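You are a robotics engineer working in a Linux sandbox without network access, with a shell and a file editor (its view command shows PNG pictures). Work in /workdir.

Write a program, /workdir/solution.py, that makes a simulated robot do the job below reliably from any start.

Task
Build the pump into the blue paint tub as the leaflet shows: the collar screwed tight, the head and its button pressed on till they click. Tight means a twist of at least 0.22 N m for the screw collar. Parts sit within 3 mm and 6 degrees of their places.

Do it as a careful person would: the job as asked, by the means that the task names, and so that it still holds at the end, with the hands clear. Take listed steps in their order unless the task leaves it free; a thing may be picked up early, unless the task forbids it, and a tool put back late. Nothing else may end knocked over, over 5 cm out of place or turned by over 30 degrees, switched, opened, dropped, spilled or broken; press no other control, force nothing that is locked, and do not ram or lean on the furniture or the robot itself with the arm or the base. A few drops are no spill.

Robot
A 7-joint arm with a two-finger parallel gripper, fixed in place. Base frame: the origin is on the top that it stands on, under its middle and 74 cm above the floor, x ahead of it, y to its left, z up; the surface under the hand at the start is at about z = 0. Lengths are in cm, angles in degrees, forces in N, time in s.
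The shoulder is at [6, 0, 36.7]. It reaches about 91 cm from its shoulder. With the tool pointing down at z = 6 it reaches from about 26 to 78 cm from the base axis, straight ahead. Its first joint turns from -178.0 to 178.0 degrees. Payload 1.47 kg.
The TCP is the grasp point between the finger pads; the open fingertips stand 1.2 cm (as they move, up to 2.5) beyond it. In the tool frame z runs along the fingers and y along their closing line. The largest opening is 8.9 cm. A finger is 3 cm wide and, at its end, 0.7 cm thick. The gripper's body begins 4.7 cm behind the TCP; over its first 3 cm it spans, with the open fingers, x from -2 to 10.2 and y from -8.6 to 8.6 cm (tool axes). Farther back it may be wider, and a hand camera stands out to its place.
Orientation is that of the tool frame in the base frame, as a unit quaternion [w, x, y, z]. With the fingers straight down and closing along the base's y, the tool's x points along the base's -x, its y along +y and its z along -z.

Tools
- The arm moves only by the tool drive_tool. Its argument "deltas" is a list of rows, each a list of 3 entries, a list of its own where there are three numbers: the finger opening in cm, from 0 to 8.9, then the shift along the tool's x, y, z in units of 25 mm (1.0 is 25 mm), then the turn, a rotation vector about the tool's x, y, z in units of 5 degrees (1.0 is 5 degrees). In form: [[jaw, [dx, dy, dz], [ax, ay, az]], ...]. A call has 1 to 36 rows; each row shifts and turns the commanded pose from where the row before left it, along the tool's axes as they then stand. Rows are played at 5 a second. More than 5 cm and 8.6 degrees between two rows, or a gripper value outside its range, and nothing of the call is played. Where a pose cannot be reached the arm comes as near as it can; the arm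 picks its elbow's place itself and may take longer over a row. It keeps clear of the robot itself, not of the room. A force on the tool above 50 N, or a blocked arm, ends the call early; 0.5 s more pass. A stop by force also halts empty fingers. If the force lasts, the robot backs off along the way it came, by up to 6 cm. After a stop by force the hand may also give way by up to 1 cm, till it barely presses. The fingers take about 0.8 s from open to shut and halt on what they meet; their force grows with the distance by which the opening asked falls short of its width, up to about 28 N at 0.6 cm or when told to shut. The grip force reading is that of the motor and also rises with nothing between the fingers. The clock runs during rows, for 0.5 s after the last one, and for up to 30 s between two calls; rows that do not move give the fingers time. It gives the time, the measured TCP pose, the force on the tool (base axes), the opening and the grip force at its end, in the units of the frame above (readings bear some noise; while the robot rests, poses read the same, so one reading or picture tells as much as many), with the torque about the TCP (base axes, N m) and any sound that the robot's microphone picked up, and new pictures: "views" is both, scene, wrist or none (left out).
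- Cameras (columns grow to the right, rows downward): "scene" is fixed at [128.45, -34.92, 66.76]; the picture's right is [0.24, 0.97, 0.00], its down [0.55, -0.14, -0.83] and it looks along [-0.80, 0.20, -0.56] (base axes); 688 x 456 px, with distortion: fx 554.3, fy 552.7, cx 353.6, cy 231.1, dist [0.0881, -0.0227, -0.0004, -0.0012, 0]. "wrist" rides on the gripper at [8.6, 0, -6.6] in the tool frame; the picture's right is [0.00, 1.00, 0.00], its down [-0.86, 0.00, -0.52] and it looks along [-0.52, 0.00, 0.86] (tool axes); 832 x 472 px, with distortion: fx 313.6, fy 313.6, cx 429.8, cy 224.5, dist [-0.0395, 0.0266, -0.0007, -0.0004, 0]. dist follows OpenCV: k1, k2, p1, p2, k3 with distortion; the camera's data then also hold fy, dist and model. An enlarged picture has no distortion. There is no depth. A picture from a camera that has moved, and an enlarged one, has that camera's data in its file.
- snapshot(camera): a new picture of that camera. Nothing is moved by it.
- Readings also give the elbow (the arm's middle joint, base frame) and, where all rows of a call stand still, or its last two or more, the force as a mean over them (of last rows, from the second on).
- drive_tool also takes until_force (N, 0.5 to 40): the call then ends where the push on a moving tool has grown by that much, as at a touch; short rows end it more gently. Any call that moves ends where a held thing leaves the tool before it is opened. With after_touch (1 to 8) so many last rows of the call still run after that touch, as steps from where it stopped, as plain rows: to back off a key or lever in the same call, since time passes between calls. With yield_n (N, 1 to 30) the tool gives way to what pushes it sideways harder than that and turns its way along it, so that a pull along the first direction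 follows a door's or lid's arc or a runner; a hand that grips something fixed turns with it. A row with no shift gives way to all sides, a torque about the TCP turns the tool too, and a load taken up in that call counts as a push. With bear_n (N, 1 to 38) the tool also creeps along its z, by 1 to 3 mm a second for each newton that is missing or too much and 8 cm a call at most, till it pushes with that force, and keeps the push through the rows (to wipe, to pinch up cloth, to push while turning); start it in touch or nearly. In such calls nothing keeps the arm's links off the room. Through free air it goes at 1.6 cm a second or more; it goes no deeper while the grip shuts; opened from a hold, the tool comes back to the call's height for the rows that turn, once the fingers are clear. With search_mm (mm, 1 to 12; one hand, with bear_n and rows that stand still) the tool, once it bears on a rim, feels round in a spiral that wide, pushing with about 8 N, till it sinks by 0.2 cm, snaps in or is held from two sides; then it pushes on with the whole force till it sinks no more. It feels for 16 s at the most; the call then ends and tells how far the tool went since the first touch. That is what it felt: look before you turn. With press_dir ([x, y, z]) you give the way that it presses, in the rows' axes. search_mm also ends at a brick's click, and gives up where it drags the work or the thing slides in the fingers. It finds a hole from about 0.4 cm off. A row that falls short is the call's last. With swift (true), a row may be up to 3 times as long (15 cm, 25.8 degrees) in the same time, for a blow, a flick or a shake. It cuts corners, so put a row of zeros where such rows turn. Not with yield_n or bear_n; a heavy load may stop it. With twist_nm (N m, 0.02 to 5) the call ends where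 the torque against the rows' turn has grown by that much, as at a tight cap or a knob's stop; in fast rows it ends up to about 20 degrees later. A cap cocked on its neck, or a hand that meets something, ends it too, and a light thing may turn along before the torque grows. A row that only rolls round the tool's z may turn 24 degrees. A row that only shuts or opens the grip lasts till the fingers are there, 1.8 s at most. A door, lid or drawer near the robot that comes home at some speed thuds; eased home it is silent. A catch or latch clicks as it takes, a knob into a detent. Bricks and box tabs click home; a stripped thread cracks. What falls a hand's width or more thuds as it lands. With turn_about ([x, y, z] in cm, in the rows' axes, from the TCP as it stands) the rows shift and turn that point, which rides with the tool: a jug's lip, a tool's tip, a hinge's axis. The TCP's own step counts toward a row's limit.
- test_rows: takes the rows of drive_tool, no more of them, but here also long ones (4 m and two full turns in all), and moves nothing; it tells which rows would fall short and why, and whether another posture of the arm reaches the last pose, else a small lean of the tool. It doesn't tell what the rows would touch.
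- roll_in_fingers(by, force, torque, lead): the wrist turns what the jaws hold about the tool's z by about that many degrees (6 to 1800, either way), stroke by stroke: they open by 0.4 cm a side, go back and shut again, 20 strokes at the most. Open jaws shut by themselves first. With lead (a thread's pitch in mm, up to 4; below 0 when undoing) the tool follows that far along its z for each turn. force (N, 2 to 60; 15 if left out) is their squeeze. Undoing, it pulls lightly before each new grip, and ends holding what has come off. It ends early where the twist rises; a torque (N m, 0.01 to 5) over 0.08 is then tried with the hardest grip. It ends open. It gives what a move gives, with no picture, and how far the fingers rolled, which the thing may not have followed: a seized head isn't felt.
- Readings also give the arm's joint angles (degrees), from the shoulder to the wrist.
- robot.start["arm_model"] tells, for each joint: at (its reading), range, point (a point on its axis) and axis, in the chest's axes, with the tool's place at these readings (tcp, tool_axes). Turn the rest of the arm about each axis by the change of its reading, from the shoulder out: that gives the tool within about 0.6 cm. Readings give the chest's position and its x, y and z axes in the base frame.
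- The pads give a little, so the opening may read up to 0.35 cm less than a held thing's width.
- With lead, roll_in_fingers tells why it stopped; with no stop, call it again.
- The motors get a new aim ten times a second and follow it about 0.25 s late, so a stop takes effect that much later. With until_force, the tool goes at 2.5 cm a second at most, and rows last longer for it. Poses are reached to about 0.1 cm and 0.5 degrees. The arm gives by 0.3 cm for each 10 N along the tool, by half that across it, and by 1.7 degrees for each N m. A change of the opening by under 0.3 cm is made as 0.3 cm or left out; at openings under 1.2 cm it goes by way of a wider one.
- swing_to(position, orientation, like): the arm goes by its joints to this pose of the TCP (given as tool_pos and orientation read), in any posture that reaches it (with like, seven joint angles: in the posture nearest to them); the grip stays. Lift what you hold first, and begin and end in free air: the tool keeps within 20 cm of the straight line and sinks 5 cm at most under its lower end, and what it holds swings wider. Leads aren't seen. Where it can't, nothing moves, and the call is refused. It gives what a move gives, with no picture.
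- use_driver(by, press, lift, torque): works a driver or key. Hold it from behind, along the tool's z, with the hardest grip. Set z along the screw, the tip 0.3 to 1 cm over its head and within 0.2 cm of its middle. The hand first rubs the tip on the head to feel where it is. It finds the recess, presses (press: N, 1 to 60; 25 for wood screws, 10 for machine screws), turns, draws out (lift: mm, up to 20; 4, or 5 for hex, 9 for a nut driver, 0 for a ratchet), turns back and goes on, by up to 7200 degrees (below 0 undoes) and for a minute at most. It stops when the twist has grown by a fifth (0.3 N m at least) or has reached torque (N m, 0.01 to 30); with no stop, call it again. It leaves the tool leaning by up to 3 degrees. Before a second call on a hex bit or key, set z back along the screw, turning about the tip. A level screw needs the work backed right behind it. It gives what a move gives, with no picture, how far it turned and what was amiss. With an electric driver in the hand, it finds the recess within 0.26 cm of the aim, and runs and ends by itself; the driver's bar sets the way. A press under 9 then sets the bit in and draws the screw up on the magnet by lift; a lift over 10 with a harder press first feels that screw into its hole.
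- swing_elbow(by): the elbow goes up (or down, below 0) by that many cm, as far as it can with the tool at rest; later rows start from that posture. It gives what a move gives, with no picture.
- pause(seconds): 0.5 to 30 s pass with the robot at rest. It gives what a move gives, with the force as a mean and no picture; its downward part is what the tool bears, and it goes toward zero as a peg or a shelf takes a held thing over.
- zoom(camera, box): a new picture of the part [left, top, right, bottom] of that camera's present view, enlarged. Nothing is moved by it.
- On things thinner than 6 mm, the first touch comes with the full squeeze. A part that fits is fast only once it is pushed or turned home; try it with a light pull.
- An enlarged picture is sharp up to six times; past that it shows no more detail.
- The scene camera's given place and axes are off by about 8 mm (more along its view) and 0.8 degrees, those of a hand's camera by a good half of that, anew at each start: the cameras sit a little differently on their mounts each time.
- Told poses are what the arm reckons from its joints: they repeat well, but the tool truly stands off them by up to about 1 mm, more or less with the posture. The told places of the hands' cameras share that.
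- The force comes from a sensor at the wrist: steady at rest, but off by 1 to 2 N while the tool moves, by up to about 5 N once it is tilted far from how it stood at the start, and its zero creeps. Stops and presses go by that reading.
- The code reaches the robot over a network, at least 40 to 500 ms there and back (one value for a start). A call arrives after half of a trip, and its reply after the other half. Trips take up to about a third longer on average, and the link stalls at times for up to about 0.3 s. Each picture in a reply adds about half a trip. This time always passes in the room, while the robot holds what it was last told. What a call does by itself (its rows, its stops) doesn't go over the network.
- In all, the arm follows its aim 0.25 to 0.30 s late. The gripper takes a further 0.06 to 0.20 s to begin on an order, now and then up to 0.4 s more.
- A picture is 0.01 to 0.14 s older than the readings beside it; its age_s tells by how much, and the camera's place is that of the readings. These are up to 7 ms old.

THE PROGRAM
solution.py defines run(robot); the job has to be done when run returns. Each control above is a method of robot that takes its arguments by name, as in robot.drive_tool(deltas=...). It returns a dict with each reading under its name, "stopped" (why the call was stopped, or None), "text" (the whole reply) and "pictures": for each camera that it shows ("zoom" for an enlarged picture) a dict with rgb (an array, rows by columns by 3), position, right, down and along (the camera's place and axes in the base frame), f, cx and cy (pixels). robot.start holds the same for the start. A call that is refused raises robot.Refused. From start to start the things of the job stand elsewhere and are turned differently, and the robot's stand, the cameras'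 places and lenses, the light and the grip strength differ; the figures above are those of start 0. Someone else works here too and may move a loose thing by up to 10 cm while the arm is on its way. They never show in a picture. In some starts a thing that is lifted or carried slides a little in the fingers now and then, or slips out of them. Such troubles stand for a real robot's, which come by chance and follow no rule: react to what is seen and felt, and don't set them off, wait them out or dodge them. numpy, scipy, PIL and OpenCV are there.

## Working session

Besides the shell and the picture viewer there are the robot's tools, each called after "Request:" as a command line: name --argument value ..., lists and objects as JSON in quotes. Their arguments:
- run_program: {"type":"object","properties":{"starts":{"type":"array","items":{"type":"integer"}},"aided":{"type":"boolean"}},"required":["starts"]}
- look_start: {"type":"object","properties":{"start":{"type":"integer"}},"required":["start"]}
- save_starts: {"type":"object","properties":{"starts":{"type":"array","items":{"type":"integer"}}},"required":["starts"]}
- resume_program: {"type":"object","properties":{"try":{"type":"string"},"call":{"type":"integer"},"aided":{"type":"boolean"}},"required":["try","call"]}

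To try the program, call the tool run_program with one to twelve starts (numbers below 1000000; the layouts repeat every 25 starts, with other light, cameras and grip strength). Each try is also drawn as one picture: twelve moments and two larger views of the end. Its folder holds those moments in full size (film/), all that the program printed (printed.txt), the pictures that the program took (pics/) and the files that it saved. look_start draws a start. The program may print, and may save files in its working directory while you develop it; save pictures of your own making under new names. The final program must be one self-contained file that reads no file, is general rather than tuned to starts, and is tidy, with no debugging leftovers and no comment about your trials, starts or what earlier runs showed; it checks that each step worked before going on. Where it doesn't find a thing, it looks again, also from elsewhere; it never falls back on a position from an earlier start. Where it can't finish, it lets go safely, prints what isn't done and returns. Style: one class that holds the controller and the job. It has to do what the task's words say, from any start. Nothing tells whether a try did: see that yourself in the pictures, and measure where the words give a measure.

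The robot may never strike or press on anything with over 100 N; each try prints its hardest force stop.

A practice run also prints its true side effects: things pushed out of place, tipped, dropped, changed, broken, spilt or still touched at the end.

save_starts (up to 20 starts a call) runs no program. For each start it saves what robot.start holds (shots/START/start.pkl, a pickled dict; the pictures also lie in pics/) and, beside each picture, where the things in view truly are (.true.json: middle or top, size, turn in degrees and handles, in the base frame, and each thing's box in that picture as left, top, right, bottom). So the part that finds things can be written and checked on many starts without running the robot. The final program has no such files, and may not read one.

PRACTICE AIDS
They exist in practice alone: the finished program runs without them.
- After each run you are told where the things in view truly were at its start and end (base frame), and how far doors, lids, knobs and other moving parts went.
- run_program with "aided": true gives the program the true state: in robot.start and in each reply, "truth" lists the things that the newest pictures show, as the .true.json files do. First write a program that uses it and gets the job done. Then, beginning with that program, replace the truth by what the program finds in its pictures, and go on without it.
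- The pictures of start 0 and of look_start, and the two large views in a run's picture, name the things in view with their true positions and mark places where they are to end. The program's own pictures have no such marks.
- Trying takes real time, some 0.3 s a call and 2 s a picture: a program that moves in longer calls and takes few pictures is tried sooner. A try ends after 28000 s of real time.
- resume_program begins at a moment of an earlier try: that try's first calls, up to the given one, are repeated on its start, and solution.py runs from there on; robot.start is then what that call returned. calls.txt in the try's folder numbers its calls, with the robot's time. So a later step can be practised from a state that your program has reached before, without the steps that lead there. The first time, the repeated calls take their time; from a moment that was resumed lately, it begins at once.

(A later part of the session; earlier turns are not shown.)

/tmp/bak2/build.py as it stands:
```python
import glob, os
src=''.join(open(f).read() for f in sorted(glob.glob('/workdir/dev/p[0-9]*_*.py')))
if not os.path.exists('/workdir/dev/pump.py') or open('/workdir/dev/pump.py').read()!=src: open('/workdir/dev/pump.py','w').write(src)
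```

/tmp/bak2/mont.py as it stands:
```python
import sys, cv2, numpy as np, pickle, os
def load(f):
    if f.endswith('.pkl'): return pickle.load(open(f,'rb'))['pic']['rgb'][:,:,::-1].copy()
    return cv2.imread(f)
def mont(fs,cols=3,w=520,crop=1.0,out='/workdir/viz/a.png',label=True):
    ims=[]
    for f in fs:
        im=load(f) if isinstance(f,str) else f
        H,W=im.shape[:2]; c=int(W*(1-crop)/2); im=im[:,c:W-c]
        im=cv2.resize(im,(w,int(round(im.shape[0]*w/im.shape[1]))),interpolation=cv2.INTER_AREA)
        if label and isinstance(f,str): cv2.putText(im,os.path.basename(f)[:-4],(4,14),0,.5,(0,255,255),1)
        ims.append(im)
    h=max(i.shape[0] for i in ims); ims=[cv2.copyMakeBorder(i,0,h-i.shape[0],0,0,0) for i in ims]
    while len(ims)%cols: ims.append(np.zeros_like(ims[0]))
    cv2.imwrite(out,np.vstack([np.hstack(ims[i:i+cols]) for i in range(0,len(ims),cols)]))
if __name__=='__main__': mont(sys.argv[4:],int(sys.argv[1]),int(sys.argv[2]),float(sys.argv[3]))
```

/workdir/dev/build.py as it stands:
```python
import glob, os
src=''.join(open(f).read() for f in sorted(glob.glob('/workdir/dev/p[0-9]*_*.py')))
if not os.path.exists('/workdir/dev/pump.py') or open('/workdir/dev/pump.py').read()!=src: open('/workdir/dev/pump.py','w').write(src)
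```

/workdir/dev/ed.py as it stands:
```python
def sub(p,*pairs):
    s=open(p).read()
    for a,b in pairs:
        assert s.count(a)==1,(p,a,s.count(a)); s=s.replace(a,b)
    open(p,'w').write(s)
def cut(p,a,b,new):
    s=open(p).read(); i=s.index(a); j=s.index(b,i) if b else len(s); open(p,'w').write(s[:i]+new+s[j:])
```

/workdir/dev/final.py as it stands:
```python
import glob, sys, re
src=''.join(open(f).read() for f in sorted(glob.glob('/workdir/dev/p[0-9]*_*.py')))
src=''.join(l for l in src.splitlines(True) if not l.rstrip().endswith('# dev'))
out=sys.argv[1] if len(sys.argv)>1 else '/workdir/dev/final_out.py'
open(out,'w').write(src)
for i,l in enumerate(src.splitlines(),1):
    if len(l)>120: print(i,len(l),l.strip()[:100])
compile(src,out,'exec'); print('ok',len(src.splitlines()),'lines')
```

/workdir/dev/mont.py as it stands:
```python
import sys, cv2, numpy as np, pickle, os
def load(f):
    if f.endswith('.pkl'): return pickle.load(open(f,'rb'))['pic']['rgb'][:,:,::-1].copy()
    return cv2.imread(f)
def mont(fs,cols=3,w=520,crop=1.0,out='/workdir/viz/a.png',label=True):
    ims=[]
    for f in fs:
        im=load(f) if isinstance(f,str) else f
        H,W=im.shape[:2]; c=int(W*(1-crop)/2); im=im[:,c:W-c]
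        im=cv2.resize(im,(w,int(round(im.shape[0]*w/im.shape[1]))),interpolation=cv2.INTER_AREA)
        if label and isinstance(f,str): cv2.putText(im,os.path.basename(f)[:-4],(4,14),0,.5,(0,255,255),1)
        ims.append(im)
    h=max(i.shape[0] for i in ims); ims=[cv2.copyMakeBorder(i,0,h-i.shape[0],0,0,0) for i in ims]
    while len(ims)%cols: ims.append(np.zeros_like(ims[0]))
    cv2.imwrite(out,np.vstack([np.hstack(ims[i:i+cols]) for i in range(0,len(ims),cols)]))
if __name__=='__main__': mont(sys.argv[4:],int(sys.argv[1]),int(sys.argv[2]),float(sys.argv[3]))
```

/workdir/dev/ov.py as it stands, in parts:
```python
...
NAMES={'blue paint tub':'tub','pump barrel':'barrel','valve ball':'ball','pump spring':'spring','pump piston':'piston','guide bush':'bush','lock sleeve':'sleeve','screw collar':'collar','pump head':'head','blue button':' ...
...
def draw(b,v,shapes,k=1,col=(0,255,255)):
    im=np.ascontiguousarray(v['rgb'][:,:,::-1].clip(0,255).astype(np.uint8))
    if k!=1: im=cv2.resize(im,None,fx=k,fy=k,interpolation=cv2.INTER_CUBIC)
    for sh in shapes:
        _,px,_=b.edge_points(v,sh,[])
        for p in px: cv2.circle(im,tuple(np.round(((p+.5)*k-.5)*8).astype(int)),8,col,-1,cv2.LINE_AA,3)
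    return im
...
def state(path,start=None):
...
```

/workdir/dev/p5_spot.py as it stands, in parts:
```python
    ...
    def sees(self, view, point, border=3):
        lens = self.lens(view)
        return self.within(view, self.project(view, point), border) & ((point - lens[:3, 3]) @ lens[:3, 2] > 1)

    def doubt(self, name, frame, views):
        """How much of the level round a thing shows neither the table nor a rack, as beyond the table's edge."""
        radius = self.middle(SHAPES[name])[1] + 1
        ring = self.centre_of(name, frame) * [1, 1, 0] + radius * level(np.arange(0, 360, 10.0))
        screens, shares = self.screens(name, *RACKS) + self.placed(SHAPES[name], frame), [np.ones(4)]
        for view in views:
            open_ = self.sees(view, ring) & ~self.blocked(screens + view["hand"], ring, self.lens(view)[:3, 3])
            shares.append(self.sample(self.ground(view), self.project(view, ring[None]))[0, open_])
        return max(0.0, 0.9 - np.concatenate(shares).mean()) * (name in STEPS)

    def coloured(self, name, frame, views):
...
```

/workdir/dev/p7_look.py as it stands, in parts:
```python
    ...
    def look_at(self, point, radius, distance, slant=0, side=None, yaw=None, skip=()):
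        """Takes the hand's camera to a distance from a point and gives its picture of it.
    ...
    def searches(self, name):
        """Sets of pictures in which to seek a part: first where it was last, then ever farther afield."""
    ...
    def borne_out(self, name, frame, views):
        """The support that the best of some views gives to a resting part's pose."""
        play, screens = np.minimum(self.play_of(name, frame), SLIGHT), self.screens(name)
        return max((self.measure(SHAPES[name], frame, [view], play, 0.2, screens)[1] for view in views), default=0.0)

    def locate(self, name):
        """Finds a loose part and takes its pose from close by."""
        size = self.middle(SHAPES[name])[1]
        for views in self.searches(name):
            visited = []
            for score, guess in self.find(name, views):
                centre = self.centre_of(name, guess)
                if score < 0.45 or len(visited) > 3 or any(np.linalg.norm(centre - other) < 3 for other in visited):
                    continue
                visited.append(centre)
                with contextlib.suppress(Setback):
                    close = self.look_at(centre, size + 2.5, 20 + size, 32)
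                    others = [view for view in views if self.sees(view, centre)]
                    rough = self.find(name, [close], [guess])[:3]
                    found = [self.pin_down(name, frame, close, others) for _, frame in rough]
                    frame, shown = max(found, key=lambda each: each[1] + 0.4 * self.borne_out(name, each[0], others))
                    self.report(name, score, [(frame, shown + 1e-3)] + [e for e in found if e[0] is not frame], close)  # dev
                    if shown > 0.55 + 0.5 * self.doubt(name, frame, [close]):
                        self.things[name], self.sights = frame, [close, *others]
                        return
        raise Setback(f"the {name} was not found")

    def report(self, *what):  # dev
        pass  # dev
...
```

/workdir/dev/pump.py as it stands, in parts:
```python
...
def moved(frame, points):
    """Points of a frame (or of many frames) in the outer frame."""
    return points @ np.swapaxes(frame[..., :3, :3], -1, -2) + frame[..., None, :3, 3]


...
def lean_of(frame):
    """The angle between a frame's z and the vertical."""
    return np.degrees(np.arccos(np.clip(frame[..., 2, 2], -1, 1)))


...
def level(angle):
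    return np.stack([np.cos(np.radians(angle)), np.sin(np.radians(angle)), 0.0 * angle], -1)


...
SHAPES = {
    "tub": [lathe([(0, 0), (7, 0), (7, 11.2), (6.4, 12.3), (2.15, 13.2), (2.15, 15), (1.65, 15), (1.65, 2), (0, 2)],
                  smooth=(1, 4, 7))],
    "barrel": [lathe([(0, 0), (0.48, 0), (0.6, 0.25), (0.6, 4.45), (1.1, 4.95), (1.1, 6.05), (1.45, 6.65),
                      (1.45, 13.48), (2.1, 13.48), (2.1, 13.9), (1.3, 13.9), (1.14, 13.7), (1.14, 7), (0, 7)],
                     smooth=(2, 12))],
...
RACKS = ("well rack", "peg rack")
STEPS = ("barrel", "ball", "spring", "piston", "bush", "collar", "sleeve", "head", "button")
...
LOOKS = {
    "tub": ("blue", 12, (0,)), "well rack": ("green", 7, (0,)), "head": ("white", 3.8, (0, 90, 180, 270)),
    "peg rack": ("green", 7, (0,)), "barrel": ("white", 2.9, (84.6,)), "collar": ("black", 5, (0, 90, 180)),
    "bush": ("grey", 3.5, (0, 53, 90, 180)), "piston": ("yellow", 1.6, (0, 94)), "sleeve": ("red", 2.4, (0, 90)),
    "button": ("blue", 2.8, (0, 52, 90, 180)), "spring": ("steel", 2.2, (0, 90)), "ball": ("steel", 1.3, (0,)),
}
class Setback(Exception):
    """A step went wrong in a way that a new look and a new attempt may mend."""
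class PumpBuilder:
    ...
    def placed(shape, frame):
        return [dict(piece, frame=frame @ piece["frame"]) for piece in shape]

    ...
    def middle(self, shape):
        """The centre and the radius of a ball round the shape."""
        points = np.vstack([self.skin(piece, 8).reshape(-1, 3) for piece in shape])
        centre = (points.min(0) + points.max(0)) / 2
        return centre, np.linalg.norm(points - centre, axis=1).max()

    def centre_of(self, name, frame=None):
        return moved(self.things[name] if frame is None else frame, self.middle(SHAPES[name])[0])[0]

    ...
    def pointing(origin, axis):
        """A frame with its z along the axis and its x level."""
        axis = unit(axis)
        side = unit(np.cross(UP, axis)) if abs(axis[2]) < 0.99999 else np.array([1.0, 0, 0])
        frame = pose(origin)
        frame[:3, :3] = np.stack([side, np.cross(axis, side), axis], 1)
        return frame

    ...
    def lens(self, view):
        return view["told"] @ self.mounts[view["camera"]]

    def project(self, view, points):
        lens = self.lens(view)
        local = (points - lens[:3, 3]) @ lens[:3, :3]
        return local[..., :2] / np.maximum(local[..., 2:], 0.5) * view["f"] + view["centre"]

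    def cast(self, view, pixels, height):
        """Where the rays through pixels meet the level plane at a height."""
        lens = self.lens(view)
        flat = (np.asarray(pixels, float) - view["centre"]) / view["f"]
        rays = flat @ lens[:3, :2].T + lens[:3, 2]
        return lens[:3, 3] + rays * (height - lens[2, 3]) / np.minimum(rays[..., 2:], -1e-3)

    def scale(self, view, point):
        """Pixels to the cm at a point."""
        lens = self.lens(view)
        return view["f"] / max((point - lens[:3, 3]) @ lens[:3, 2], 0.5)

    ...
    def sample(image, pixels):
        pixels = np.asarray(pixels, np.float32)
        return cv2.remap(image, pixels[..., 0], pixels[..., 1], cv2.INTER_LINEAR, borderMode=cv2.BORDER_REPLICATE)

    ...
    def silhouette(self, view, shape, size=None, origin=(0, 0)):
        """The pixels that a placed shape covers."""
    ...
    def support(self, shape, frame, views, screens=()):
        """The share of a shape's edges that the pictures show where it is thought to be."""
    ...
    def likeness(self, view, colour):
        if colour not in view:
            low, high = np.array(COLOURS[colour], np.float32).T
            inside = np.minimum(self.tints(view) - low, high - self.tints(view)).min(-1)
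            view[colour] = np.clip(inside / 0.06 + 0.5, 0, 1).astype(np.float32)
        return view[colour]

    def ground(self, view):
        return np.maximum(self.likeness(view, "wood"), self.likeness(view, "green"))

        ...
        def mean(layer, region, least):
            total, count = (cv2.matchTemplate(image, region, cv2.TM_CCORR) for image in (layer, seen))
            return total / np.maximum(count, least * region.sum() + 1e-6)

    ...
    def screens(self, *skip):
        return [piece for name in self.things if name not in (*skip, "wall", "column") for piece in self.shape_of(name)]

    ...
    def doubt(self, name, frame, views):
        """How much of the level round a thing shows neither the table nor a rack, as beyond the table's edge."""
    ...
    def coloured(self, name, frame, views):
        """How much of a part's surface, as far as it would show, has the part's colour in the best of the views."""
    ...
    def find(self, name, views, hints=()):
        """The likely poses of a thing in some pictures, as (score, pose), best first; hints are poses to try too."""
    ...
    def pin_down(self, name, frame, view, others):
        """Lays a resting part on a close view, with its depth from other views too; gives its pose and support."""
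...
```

View /workdir/runs/029_start50/film.png

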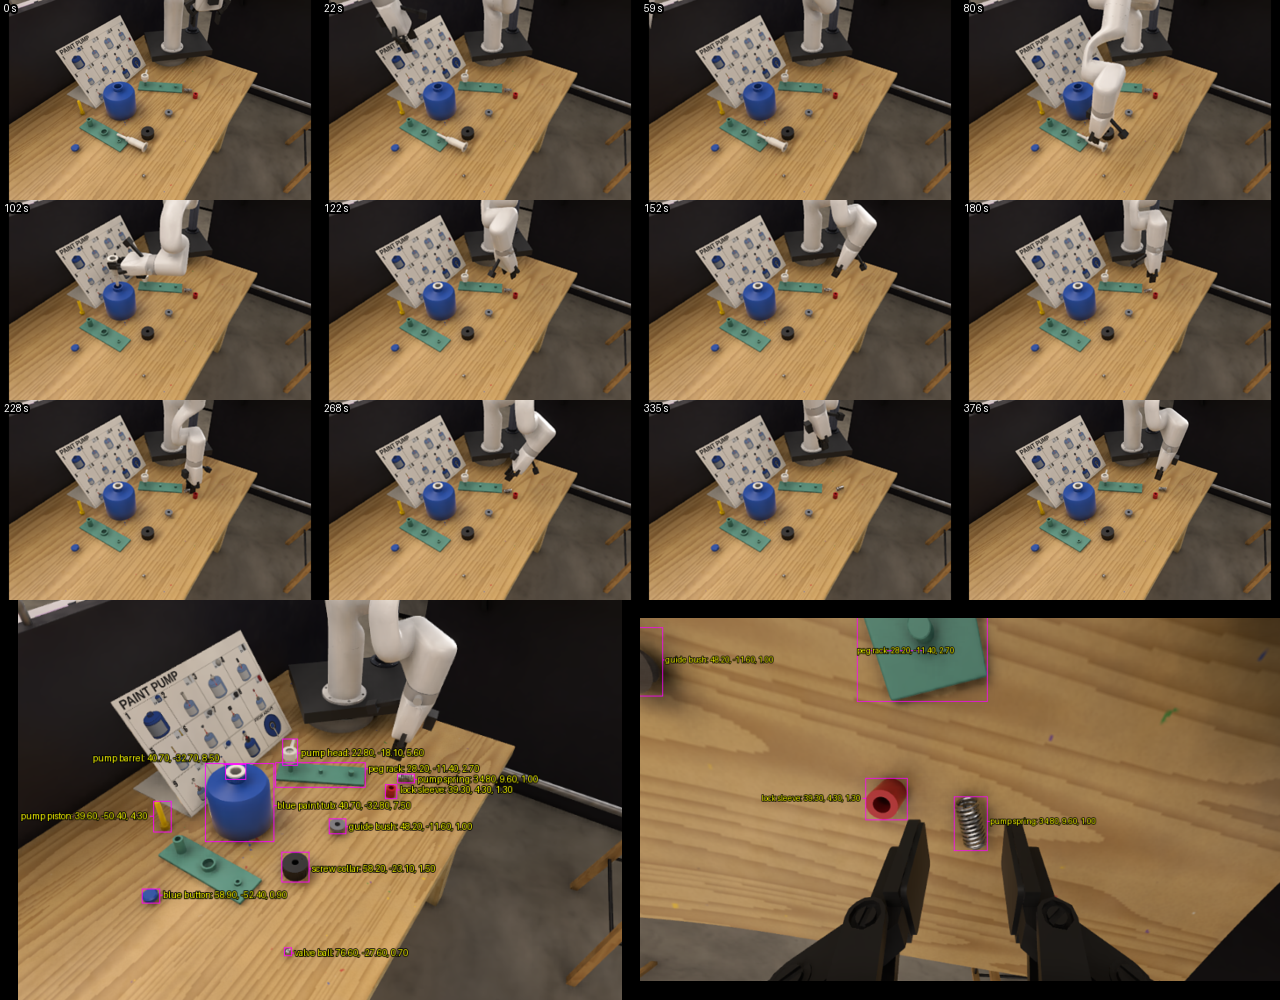

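```bash
cd /workdir && python dev/mont.py 5 320 0.6 runs/029_start50/v0{09,13,17,18,22,26,30,34}_loc_ball_0.jpg runs/029_start50/v0{11,20}_pick_ball_0.jpg $(ls runs/028*/v*_loc_ball_0.jpg runs/029_start{51,55}/v*_loc_ball_0.jpg)
```

```text
(no output)
```

View /workdir/viz/a.png

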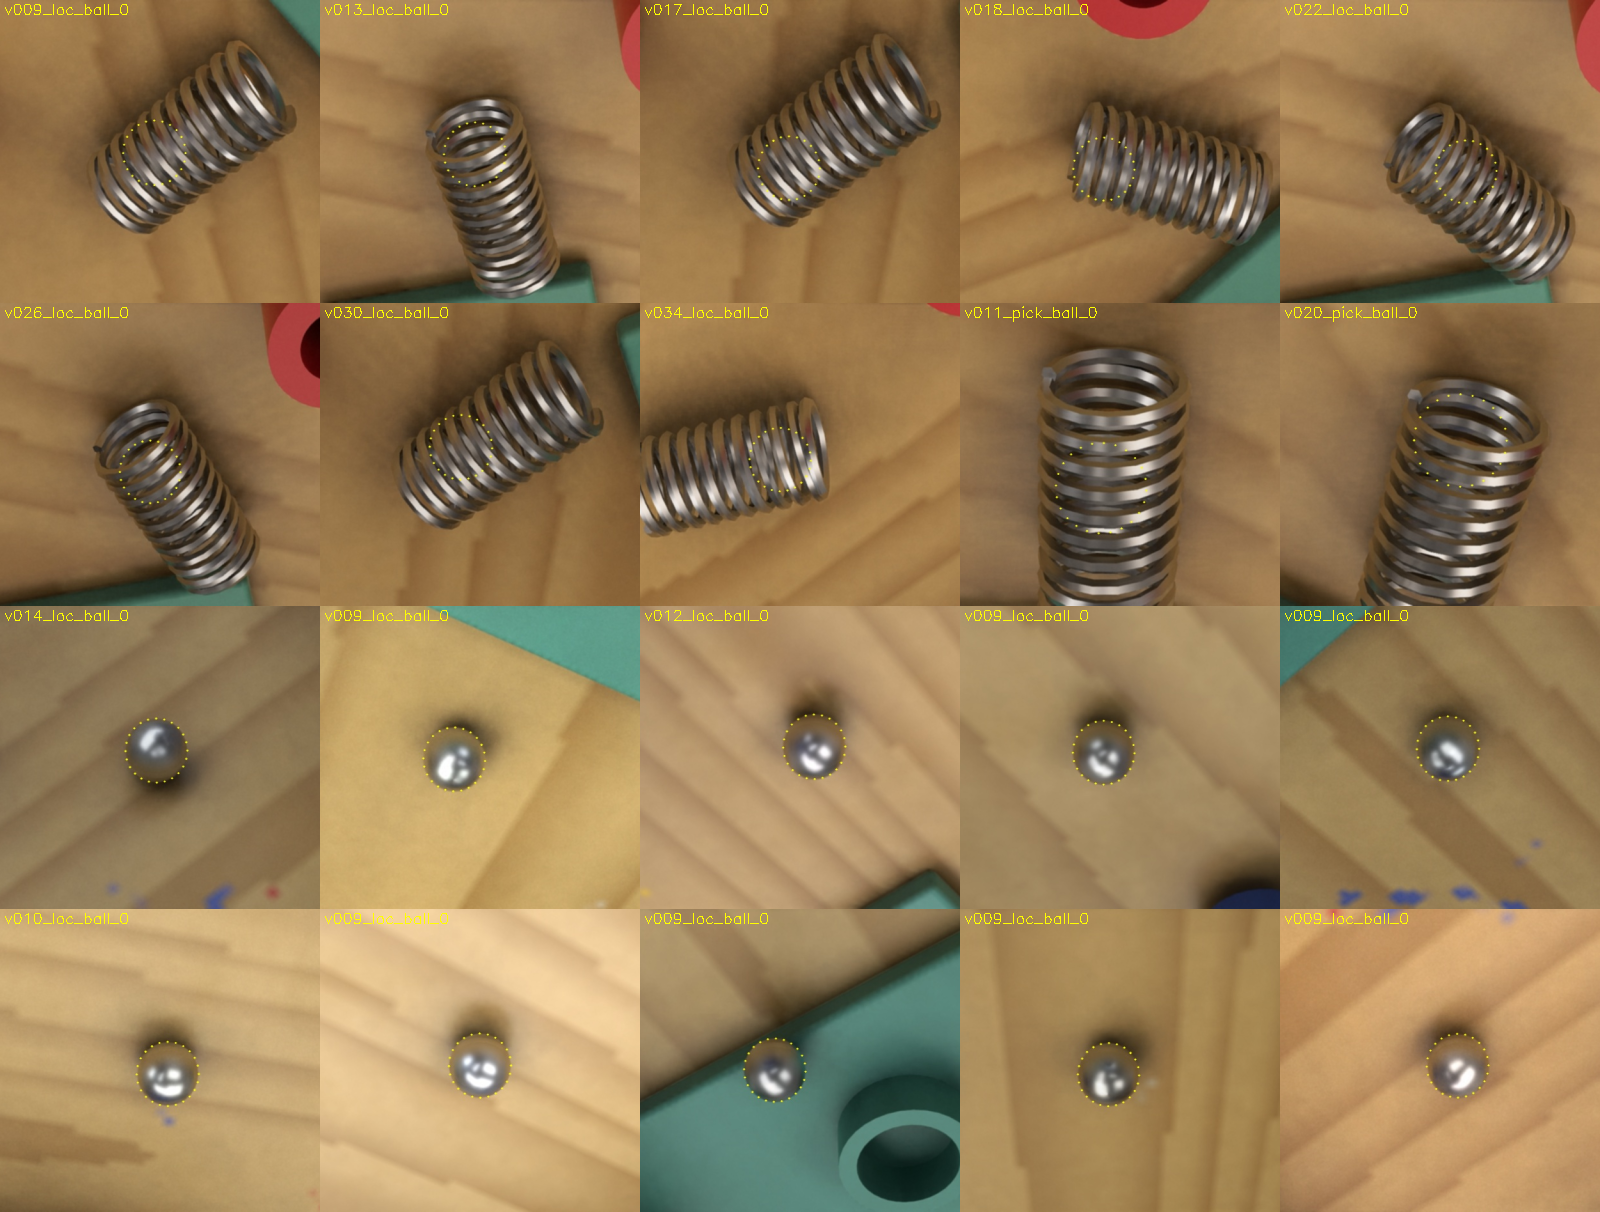

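```bash
cd /workdir/dev && cat > t40.py <<'E'
from ov import *
import sys
def halo(b,name,F,v):
    shape=b.placed(SHAPES[name],F); sc=b.scale(v,b.centre_of(name,F))
    m=b.silhouette(v,shape); away=cv2.distanceTransform((~m).astype(np.uint8),cv2.DIST_L2,3)/sc
    band=(away>.12)&(away<.6)&~b.silhouette(v,b.screens(name,*RACKS)+v['hand'])
    g=np.sqrt(sum((cv2.Sobel(v['tone'],cv2.CV_32F,*o)/8)**2 for o in((1,0),(0,1))).sum(2))
    return b.likeness(v,LOOKS[name][0])[band].mean(), 1-b.ground(v)[band].mean(), (g[band]>4).mean(), b.coloured(name,F,[v])
rows={}
for f in sorted(glob.glob('/workdir/runs/0[12][1-9]_*/v*_loc_*.pkl')):
    n=f.split('_loc_')[1][:-4]
    if n not in sys.argv[1].split(','): continue
    try: b,V,T=state(f)
    except Exception as e: continue
    if n not in T: continue
    v=V[0]; c=b.cast(v,(416,236),.65)
    R=b.find(n,[v])[:2]
    if not R: continue
    F,s=max((b.pin_down(n,G,v,[]) for _,G in R),key=lambda e:e[1])
    ok=np.linalg.norm(b.centre_of(n,F)-T[n]['centre'])<(4 if n=='head' else 1)
    rows.setdefault((n,ok),[]).append((s,R[0][0],b.doubt(n,F,[v]),*halo(b,n,F,v)))
    if not ok and s>.5 or ok and rows[n,ok][-1][3]>.05: print(f[14:],ok,np.round(rows[n,ok][-1],2),flush=True)
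for k,r in rows.items():
    r=np.array(r); print(k,len(r),'sup find doubt halo nonground edges coloured\n',np.percentile(r,[0,5,50,95,100],axis=0))
E
OMP_NUM_THREADS=1 timeout 560 python t40.py ball 2>&1 | tail -60
```

```text
018_start6/v020_loc_ball.pkl False [0.61 0.93 0.   0.22 0.22 0.09 0.94]
018_start6/v036_loc_ball.pkl False [0.59 0.81 0.05 0.21 0.22 0.08 0.91]
018_start6/v048_loc_ball.pkl False [0.61 0.91 0.03 0.21 0.21 0.11 0.95]
018_start6/v056_loc_ball.pkl False [0.52 0.7  0.05 0.21 0.22 0.13 0.94]
018_start6/v059_loc_ball.pkl False [0.63 0.93 0.03 0.21 0.21 0.11 0.94]
018_start6/v065_loc_ball.pkl False [0.59 0.85 0.05 0.21 0.21 0.12 0.93]
018_start6/v069_loc_ball.pkl False [0.55 0.81 0.05 0.21 0.21 0.12 0.93]
018_start6/v071_loc_ball.pkl False [0.63 0.94 0.03 0.21 0.21 0.11 0.95]
029_start50/v009_loc_ball.pkl False [0.66 0.78 0.02 0.31 0.32 0.47 0.81]
029_start50/v013_loc_ball.pkl False [0.68 0.87 0.01 0.22 0.24 0.51 0.66]
029_start50/v017_loc_ball.pkl False [0.68 0.9  0.02 0.46 0.47 0.51 0.78]
029_start50/v018_loc_ball.pkl False [0.62 0.71 0.11 0.5  0.54 0.58 0.78]
029_start50/v022_loc_ball.pkl False [0.65 0.93 0.   0.08 0.1  0.41 0.6 ]
029_start50/v026_loc_ball.pkl False [0.65 0.8  0.   0.28 0.36 0.49 0.59]
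029_start50/v030_loc_ball.pkl False [0.64 0.72 0.16 0.58 0.59 0.61 0.78]
('ball', np.True_) 58 sup find doubt halo nonground edges coloured
 [[0.68 0.97 0.   0.   0.   0.03 0.5 ]
 [0.75 1.04 0.   0.   0.   0.04 0.51]
 [0.83 1.11 0.   0.   0.   0.08 0.55]
 [0.86 1.15 0.   0.01 0.03 0.19 0.6 ]
 [0.86 1.16 0.   0.02 0.07 0.23 0.63]]
('ball', np.False_) 42 sup find doubt halo nonground edges coloured
 [[ 0.11 -0.48  0.    0.08  0.1   0.05  0.59]
 [ 0.11 -0.26  0.    0.21  0.21  0.05  0.67]
 [ 0.43  0.56  0.09  0.37  0.39  0.11  0.95]
 [ 0.66  0.93  0.51  0.78  0.79  0.55  1.  ]
 [ 0.68  0.94  0.61  0.8   0.8   0.61  1.  ]]
```

```bash
cd /workdir/dev && cat > t41.py <<'E'
from ov import *
b,V,T=state('/workdir/runs/029_start50/v001_survey.pkl')
for n in('spring','ball'): b.things.pop(n)
print(T['spring'],T['ball'])
for n in('spring','ball'):
    for s,F in b.find(n,V): print(n,'%.2f'%s,b.centre_of(n,F),'%.0f'%lean_of(F), [('%.2f'%b.support(SHAPES[n],F,[v],b.screens(n))) for v in V])
ims=[draw(b,v,[]) for v in V]
mont(ims,2,800)
E
OMP_NUM_THREADS=1 python t41.py
```

```text
{'name': 'pump spring', 'centre': [34.4, 1.8, 1.0], 'size': [2.1, 2.1, 4.0], 'yaw': 162.0, 'tilt': 90, 'foot_top_z': [-0.3, 2.3]} {'name': 'valve ball', 'centre': [76.6, -27.6, 0.7], 'size': [1.3, 1.3, 1.3], 'yaw': -174.0, 'tilt': 0, 'foot_top_z': [0.0, 1.3]}
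spring 1.00 [33.9   0.25  1.96] 0 ['0.00', '0.00', '0.72', '0.00']
spring 0.85 [34.29  1.71  1.02] 89 ['0.00', '0.00', '0.53', '0.00']
spring 0.81 [34.43  2.27  1.02] 90 ['0.00', '0.00', '0.49', '0.00']
spring 0.52 [ 89.18 -16.34   1.02] 90 ['0.39', '0.00', '0.00', '0.00']
spring 0.41 [ 89.19 -16.34   1.02] 90 ['0.28', '0.00', '0.00', '0.00']
spring 0.16 [43.76 28.98  1.02] 90 ['0.00', '0.00', '0.34', '0.00']
spring -0.10 [60.71 12.09  1.02] 91 ['0.11', '0.00', '0.09', '0.00']
spring -0.12 [60.61 12.23  1.02] 89 ['0.09', '0.00', '0.09', '0.00']
ball 1.02 [34.39  2.91  0.65] 0 ['0.00', '0.00', '0.75', '0.00']
ball 0.93 [33.93  0.59  0.65] 0 ['0.00', '0.00', '0.78', '0.00']
ball 0.89 [ 76.7  -27.41   0.65] 0 ['0.64', '0.00', '0.00', '0.00']
ball 0.38 [ 90.81 -18.45   0.65] 0 ['0.31', '0.00', '0.00', '0.00']
ball 0.19 [ 90.18 -61.74   0.65] 0 ['0.00', '0.00', '0.00', '0.34']
ball 0.10 [44.85 27.55  0.65] 0 ['0.00', '0.00', '0.29', '0.00']
ball 0.06 [46.73 25.64  0.65] 0 ['0.00', '0.00', '0.29', '0.00']
ball -0.05 [59.15 13.09  0.65] 0 ['0.11', '0.00', '0.18', '0.00']
```

```bash
cd /workdir/dev && python - <<'E'
from ed import *
sub('p5_spot.py',('''        """How much of the level round a thing shows neither the table nor a rack, as beyond the table's edge."""
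''','''        """How far a part's surroundings speak against it: neither table nor rack, or for the ball, more steel."""
'''),
('''        return max(0.0, 0.9 - np.concatenate(shares).mean()) * (name in STEPS)
''','''        halo = max((self.halo(frame, view) for view in views), default=0.0) if name == "ball" else 0.0
        return max(0.0, 0.9 - np.concatenate(shares).mean()) * (name in STEPS) + 2 * halo

    def halo(self, frame, view):
        """How much steel and how many gleams lie right round the ball's outline, as they do on the spring's coils."""
        centre, eye = self.centre_of("ball", frame), self.lens(view)[:3, 3]
        rings = np.multiply.outer([0.9, 1.0, 1.1, 1.2], level(np.arange(0, 360, 5.0)))
        rings = moved(self.pointing(centre, eye - centre), rings)
        pixels, screens = self.project(view, rings), self.screens("ball", *RACKS) + view["hand"]
        open_ = cv2.distanceTransform(np.uint8(~self.silhouette(view, screens)), cv2.DIST_L2, 3)
        open_ = self.sample(open_, pixels) > 0.4 * self.scale(view, centre)
        tones = self.sample(view["tone"], pixels)
        gleams = np.linalg.norm(tones - np.roll(tones, 1, 1), axis=2) > 14
        steel = self.sample(self.likeness(view, "steel"), pixels)
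        return (steel * open_).mean() + max(0.0, (gleams * open_).mean() - 0.15)
'''))
cut('p7_look.py','    def locate(self, name):','    def report(self','''    def sightings(self, name):
        """Poses in which a loose part shows from close by, each with the pictures of it."""
        size = self.middle(SHAPES[name])[1]
        for views in self.searches(name):
            visited = []
            for score, guess in self.find(name, views):
                centre = self.centre_of(name, guess)
                if score < 0.45 or len(visited) > 3 or any(np.linalg.norm(centre - other) < 3 for other in visited):
                    continue
                visited.append(centre)
                with contextlib.suppress(Setback):
                    close = self.look_at(centre, size + 2.5, 20 + size, 32)
                    others = [view for view in views if self.sees(view, centre)]
                    rough = self.find(name, [close], [guess])[:3]
                    found = [self.pin_down(name, frame, close, others) for _, frame in rough]
                    frame, shown = max(found, key=lambda each: each[1] + 0.4 * self.borne_out(name, each[0], others))
                    self.report(name, score, [(frame, shown + 1e-3)] + [e for e in found if e[0] is not frame], close)  # dev
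                    if shown > 0.55 + 0.5 * self.doubt(name, frame, [close]):
                        yield frame, [close, *others]

    def locate(self, name):
        """Finds a loose part; if it seems to lie where three grips have failed, looks for it elsewhere too."""
        sighting = None
        for sighting in self.sightings(name):
            centre = self.centre_of(name, sighting[0])
            if sum(np.hypot(*(each[:2, 3] - centre[:2])) < 3.5 for each in self.tried) < 3:
                break
        if not sighting:
            raise Setback(f"the {name} was not found")
        self.things[name], self.sights = sighting

''')
E
python final.py; cat > t42.py <<'E'
from ov import *
rows={}
for f in sorted(glob.glob('/workdir/runs/0[12][1-9]_*/v*_loc_ball.pkl')):
    try: b,V,T=state(f)
    except Exception as e: continue
    n='ball'
    if n not in T: continue
    v=V[0]
    R=b.find(n,[v])[:2]
    if not R: continue
    F,s=max((b.pin_down(n,G,v,[]) for _,G in R),key=lambda e:e[1])
    ok=np.linalg.norm(b.centre_of(n,F)-T[n]['centre'])<1
    rows.setdefault(ok,[]).append((s,b.halo(F,v),s-.55-.5*b.doubt(n,F,[v])))
for k,r in rows.items(): print(k,len(r),'sup halo margin\n',np.percentile(r,[0,5,50,95,100],axis=0))
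E
cat > t43.py <<'E'
from ov import *
for f in sorted(glob.glob('/workdir/runs/02[1589]_*/v001_survey.pkl')):
    b,V,T=state(f); b.things.pop('ball',None)
    if 'ball' not in T: continue
    R=b.find('ball',V); e=[np.linalg.norm(b.centre_of('ball',F)-T['ball']['centre'])<1 for s,F in R]
    print(f[14:26],'true %.2f'%max([s for (s,F),k in zip(R,e) if k],default=-9),'false %.2f'%max([s for (s,F),k in zip(R,e) if not k],default=-9),'halo',['%.2f'%b.halo(F,v) for (s,F),k in zip(R,e) if k for v in V if b.sees(v,F[:3,3])][:3],flush=True)
E
(OMP_NUM_THREADS=1 timeout 560 python t42.py > /tmp/a.txt 2>&1 &  OMP_NUM_THREADS=1 timeout 560 python t43.py > /tmp/b.txt 2>&1; wait); cat /tmp/a.txt /tmp/b.txt
```

```text
ok 1795 lines
True 58 sup halo margin
 [[0.68 0.   0.13]
 [0.75 0.   0.2 ]
 [0.83 0.   0.27]
 [0.86 0.01 0.31]
 [0.86 0.1  0.31]]
False 42 sup halo margin
 [[ 0.11  0.   -1.42]
 [ 0.11  0.02 -1.4 ]
 [ 0.43  0.28 -0.37]
 [ 0.66  0.74 -0.12]
 [ 0.68  0.74  0.1 ]]
021_start29/ true 0.77 false -0.60 halo ['0.00', '0.00']
021_start31/ true 0.86 false 0.10 halo ['0.00', '0.00', '0.00']
021_start33/ true 0.80 false -0.75 halo ['0.00']
021_start36/ true 0.79 false 0.09 halo ['0.02', '0.00', '0.01']
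021_start37/ true 0.91 false 0.11 halo ['0.00', '0.05', '0.00']
021_start39/ true 0.22 false -1.06 halo ['0.08', '0.22', '0.01']
025_start54/ true 0.79 false -0.22 halo ['0.00', '0.00']
025_start56/ true 0.73 false 0.26 halo ['0.01', '0.10', '0.01']
025_start58/ true 0.99 false 0.43 halo ['0.00']
025_start61/ true 1.01 false -0.88 halo ['0.01', '0.01']
025_start62/ true 0.91 false -0.68 halo ['0.00', '0.04', '0.00']
025_start64/ true 0.42 false 0.20 halo ['0.13', '0.00', '0.04']
028_start30/ true 0.85 false -1.41 halo ['0.04', '0.02']
028_start35/ true 0.79 false -1.08 halo ['0.00']
028_start52/ true 0.82 false 0.47 halo ['0.00']
028_start53/ true 0.41 false -1.13 halo ['0.19', '0.01', '0.21']
028_start57/ true 0.87 false -0.56 halo ['0.01']
028_start59/ true 0.54 false -0.06 halo ['0.01', '0.12', '0.00']
028_start63/ true 0.86 false -0.17 halo ['0.00', '0.00']
028_start65/ true 0.85 false 0.46 halo ['0.03']
029_start50/ true 0.89 false 0.29 halo ['0.00']
029_start51/ true 0.39 false 0.06 halo ['0.14', '0.00', '0.05']
029_start55/ true 0.94 false 0.52 halo ['0.03', '0.00', '0.03']
029_start60/ true 0.46 false 0.84 halo ['0.00', '0.17', '0.16']
029_start66/ true 0.97 false -0.81 halo ['0.00', '0.00']
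029_start67/ true 0.52 false 0.54 halo ['0.02']
029_start68/ true 0.92 false -0.85 halo ['0.00', '0.00', '0.00']
029_start69/ true 1.07 false -0.40 halo ['0.00']
029_start76/ true 1.00 false -0.62 halo ['0.00', '0.01', '0.00']
029_start77/ true 0.73 false 0.20 halo ['0.00', '0.00', '0.00']
029_start83/ true 0.96 false -1.15 halo ['0.00']
029_start87/ true 0.70 false 0.33 halo ['0.01', '0.05', '0.07']
```

```bash
cd /workdir/dev && OMP_NUM_THREADS=1 python - <<'E'
import pickle,glob,re
from ov import NAMES
seen={}
for f in sorted(glob.glob('/workdir/runs/0*/v001_survey.pkl')):
    k=int(re.search(r'start(\d+)',f)[1]); T=pickle.load(open(f,'rb'))['truth']
    if T: seen[k]=T
for k in sorted(seen,key=lambda k:(k%25,k)):
    T=seen[k]; print(k%25,k,{n:(t['tilt'],t['centre']) for n,t in T.items() if (t['tilt']>5 and n not in('barrel',))or n=='barrel' and abs(t['tilt']-85)>3}, 'spring',T['spring']['centre'] if 'spring' in T else '')
E
```

```text
0 0 {'barrel': (89, [60.8, -30.5, 1.9]), 'spring': (90, [34.3, 1.8, 1.0])} spring [34.3, 1.8, 1.0]
0 50 {'barrel': (89, [60.8, -30.5, 1.9]), 'spring': (90, [34.4, 1.8, 1.0])} spring [34.4, 1.8, 1.0]
1 1 {} spring [83.7, 28.6, 2.0]
1 51 {} spring [83.7, 28.6, 2.0]
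1 76 {} spring [83.7, 28.6, 2.0]
2 27 {} spring [51.4, 37.4, 2.0]
2 52 {} spring [51.4, 37.4, 2.0]
2 77 {} spring [51.4, 37.5, 2.0]
3 28 {} spring [71.0, 43.7, 2.0]
3 53 {} spring [71.0, 43.7, 2.0]
4 29 {} spring [53.2, 21.8, 2.0]
4 54 {} spring [53.2, 21.8, 2.0]
5 5 {} spring [41.6, 44.4, 2.0]
5 30 {} spring [41.6, 44.4, 2.0]
5 55 {} spring [41.6, 44.4, 2.0]
6 6 {} spring [57.2, 32.9, 2.0]
6 31 {} spring [57.2, 32.9, 2.0]
6 56 {} spring [57.2, 32.9, 2.0]
7 7 {} spring [52.6, 16.7, 2.0]
7 32 {} spring [52.6, 16.7, 2.0]
7 57 {} spring [52.6, 16.7, 2.0]
8 8 {'barrel': (90, [37.3, -5.3, 2.3])} spring [70.3, -25.2, 2.8]
8 33 {'barrel': (90, [37.3, -5.3, 2.3])} spring [70.3, -25.2, 2.8]
8 58 {'barrel': (90, [37.3, -5.3, 2.3])} spring [70.3, -25.2, 2.8]
8 83 {'barrel': (90, [37.3, -5.3, 2.3])} spring [70.3, -25.2, 2.8]
9 34 {'ball': (58, [39.9, 22.4, 0.7])} spring [56.4, 31.3, 2.0]
9 59 {'ball': (58, [39.9, 22.4, 0.7])} spring [56.4, 31.3, 2.0]
10 10 {'barrel': (80, [26.8, -9.9, 1.8])} spring [76.1, -17.6, 2.0]
10 35 {'barrel': (80, [26.8, -9.9, 1.8])} spring [76.1, -17.6, 2.0]
10 60 {'barrel': (80, [26.8, -9.9, 1.8])} spring [76.1, -17.6, 2.0]
11 11 {} spring [56.8, -23.6, 2.0]
11 36 {} spring [56.8, -23.6, 2.0]
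11 61 {} spring [56.8, -23.6, 2.0]
12 12 {} spring [40.5, -34.3, 2.0]
12 37 {} spring [40.5, -34.3, 2.0]
12 62 {} spring [40.5, -34.3, 2.0]
12 87 {} spring [40.5, -34.3, 2.0]
13 38 {} spring [49.9, -1.5, 2.0]
13 63 {} spring [49.9, -1.5, 2.0]
14 39 {} spring [73.3, 17.5, 2.0]
14 64 {} spring [73.3, 17.5, 2.0]
15 40 {'barrel': (80, [34.6, -7.0, 1.7])} spring [41.2, -5.0, 2.0]
15 65 {'barrel': (80, [34.6, -7.0, 1.7])} spring [41.2, -5.0, 2.0]
16 41 {} spring [50.3, 10.3, 2.0]
16 66 {} spring [50.3, 10.3, 2.0]
17 42 {} spring [53.8, 29.5, 2.0]
17 67 {} spring [53.8, 29.5, 2.0]
18 43 {} spring [55.0, 20.6, 2.0]
18 68 {} spring [55.0, 20.6, 2.0]
19 44 {} spring [73.5, 38.9, 2.0]
19 69 {} spring [73.5, 38.9, 2.0]
```

```bash
cd /workdir/dev && python - <<'E'
from ed import *
sub('p5_spot.py',('halo = max((self.halo(frame, view) for view in views), default=0.0)','halo = min((self.halo(frame, view) for view in views), default=0.0)'))
sub('t42.py',("    rows.setdefault(ok","    if not ok and s-.55-.5*b.doubt(n,F,[v])>-.15 or ok and b.halo(F,v)>.03: print(f,ok,s,b.halo(F,v),b.centre_of(n,F),T[n]['centre']); cv2.imwrite('/tmp/h_%s.jpg'%f[14:].replace('/','_')[:-4],draw(b,v,[b.placed(SHAPES[n],F)]))\n    rows.setdefault(ok"))
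E
rm -f /tmp/h_*; (OMP_NUM_THREADS=1 timeout 560 python t42.py > /tmp/a.txt 2>&1 &  OMP_NUM_THREADS=1 timeout 560 python t43.py > /tmp/b.txt 2>&1; wait); cat /tmp/a.txt; cut -c1-36 /tmp/b.txt | paste - - -; python mont.py 4 400 0.7 /tmp/h_*.jpg
```

```text
/workdir/runs/018_start6/v059_loc_ball.pkl False 0.6267930567264557 0.19940144 [ 3.97 43.88  0.63] [53.8, 15.8, 1.5]
/workdir/runs/018_start6/v071_loc_ball.pkl False 0.6300532072782516 0.2006523 [ 3.96 43.91  0.66] [53.8, 15.8, 1.5]
/workdir/runs/019_start40/v009_loc_ball.pkl True 0.8571428571428571 0.1 [41.    2.79  1.5 ] [40.9, 2.7, 1.5]
/workdir/runs/028_start65/v009_loc_ball.pkl True 0.8384767025709152 0.08958333333333335 [40.91  2.69  1.49] [40.9, 2.7, 1.5]
/workdir/runs/029_start50/v013_loc_ball.pkl False 0.6785714285714286 0.23859873016675312 [34.43  3.26  0.65] [76.6, -27.6, 0.7]
/workdir/runs/029_start50/v022_loc_ball.pkl False 0.6470588235294118 0.00037601736 [35.21 -0.34  0.62] [76.6, -27.6, 0.7]
/workdir/runs/029_start50/v034_loc_ball.pkl False 0.45454545454545453 0.022724997 [33.66  7.51  0.66] [76.6, -27.6, 0.7]
True 58 sup halo margin
 [[0.68 0.   0.13]
 [0.75 0.   0.2 ]
 [0.83 0.   0.27]
 [0.86 0.01 0.31]
 [0.86 0.1  0.31]]
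False 42 sup halo margin
 [[ 0.11  0.   -1.42]
 [ 0.11  0.02 -1.4 ]
 [ 0.43  0.28 -0.37]
 [ 0.66  0.74 -0.12]
 [ 0.68  0.74  0.1 ]]
021_start29/ true 0.77 false -0.60 h	021_start31/ true 0.86 false 0.47 ha	021_start33/ true 0.80 false 0.43 ha
021_start36/ true 0.85 false 0.52 ha	021_start37/ true 1.03 false 0.49 ha	021_start39/ true 0.74 false -0.64 h
025_start54/ true 0.79 false -0.20 h	025_start56/ true 0.97 false 0.70 ha	025_start58/ true 0.99 false 0.43 ha
025_start61/ true 1.01 false 0.10 ha	025_start62/ true 0.99 false -0.53 h	025_start64/ true 0.73 false 0.33 ha
028_start30/ true 0.90 false -1.41 h	028_start35/ true 1.08 false -0.81 h	028_start52/ true 0.82 false 0.47 ha
028_start53/ true 0.83 false 0.08 ha	028_start57/ true 0.87 false -0.56 h	028_start59/ true 0.82 false 0.29 ha
028_start63/ true 0.87 false -0.17 h	028_start65/ true 0.85 false 0.46 ha	029_start50/ true 0.89 false 1.07 ha
029_start51/ true 0.99 false 0.06 ha	029_start55/ true 1.00 false 0.52 ha	029_start60/ true 0.87 false 0.84 ha
029_start66/ true 0.97 false 0.06 ha	029_start67/ true 0.88 false 0.60 ha	029_start68/ true 0.92 false 0.36 ha
029_start69/ true 1.07 false -0.40 h	029_start76/ true 1.01 false -0.03 h	029_start77/ true 0.73 false 0.44 ha
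029_start83/ true 0.96 false 0.50 ha	029_start87/ true 0.84 false 0.49 ha	
```

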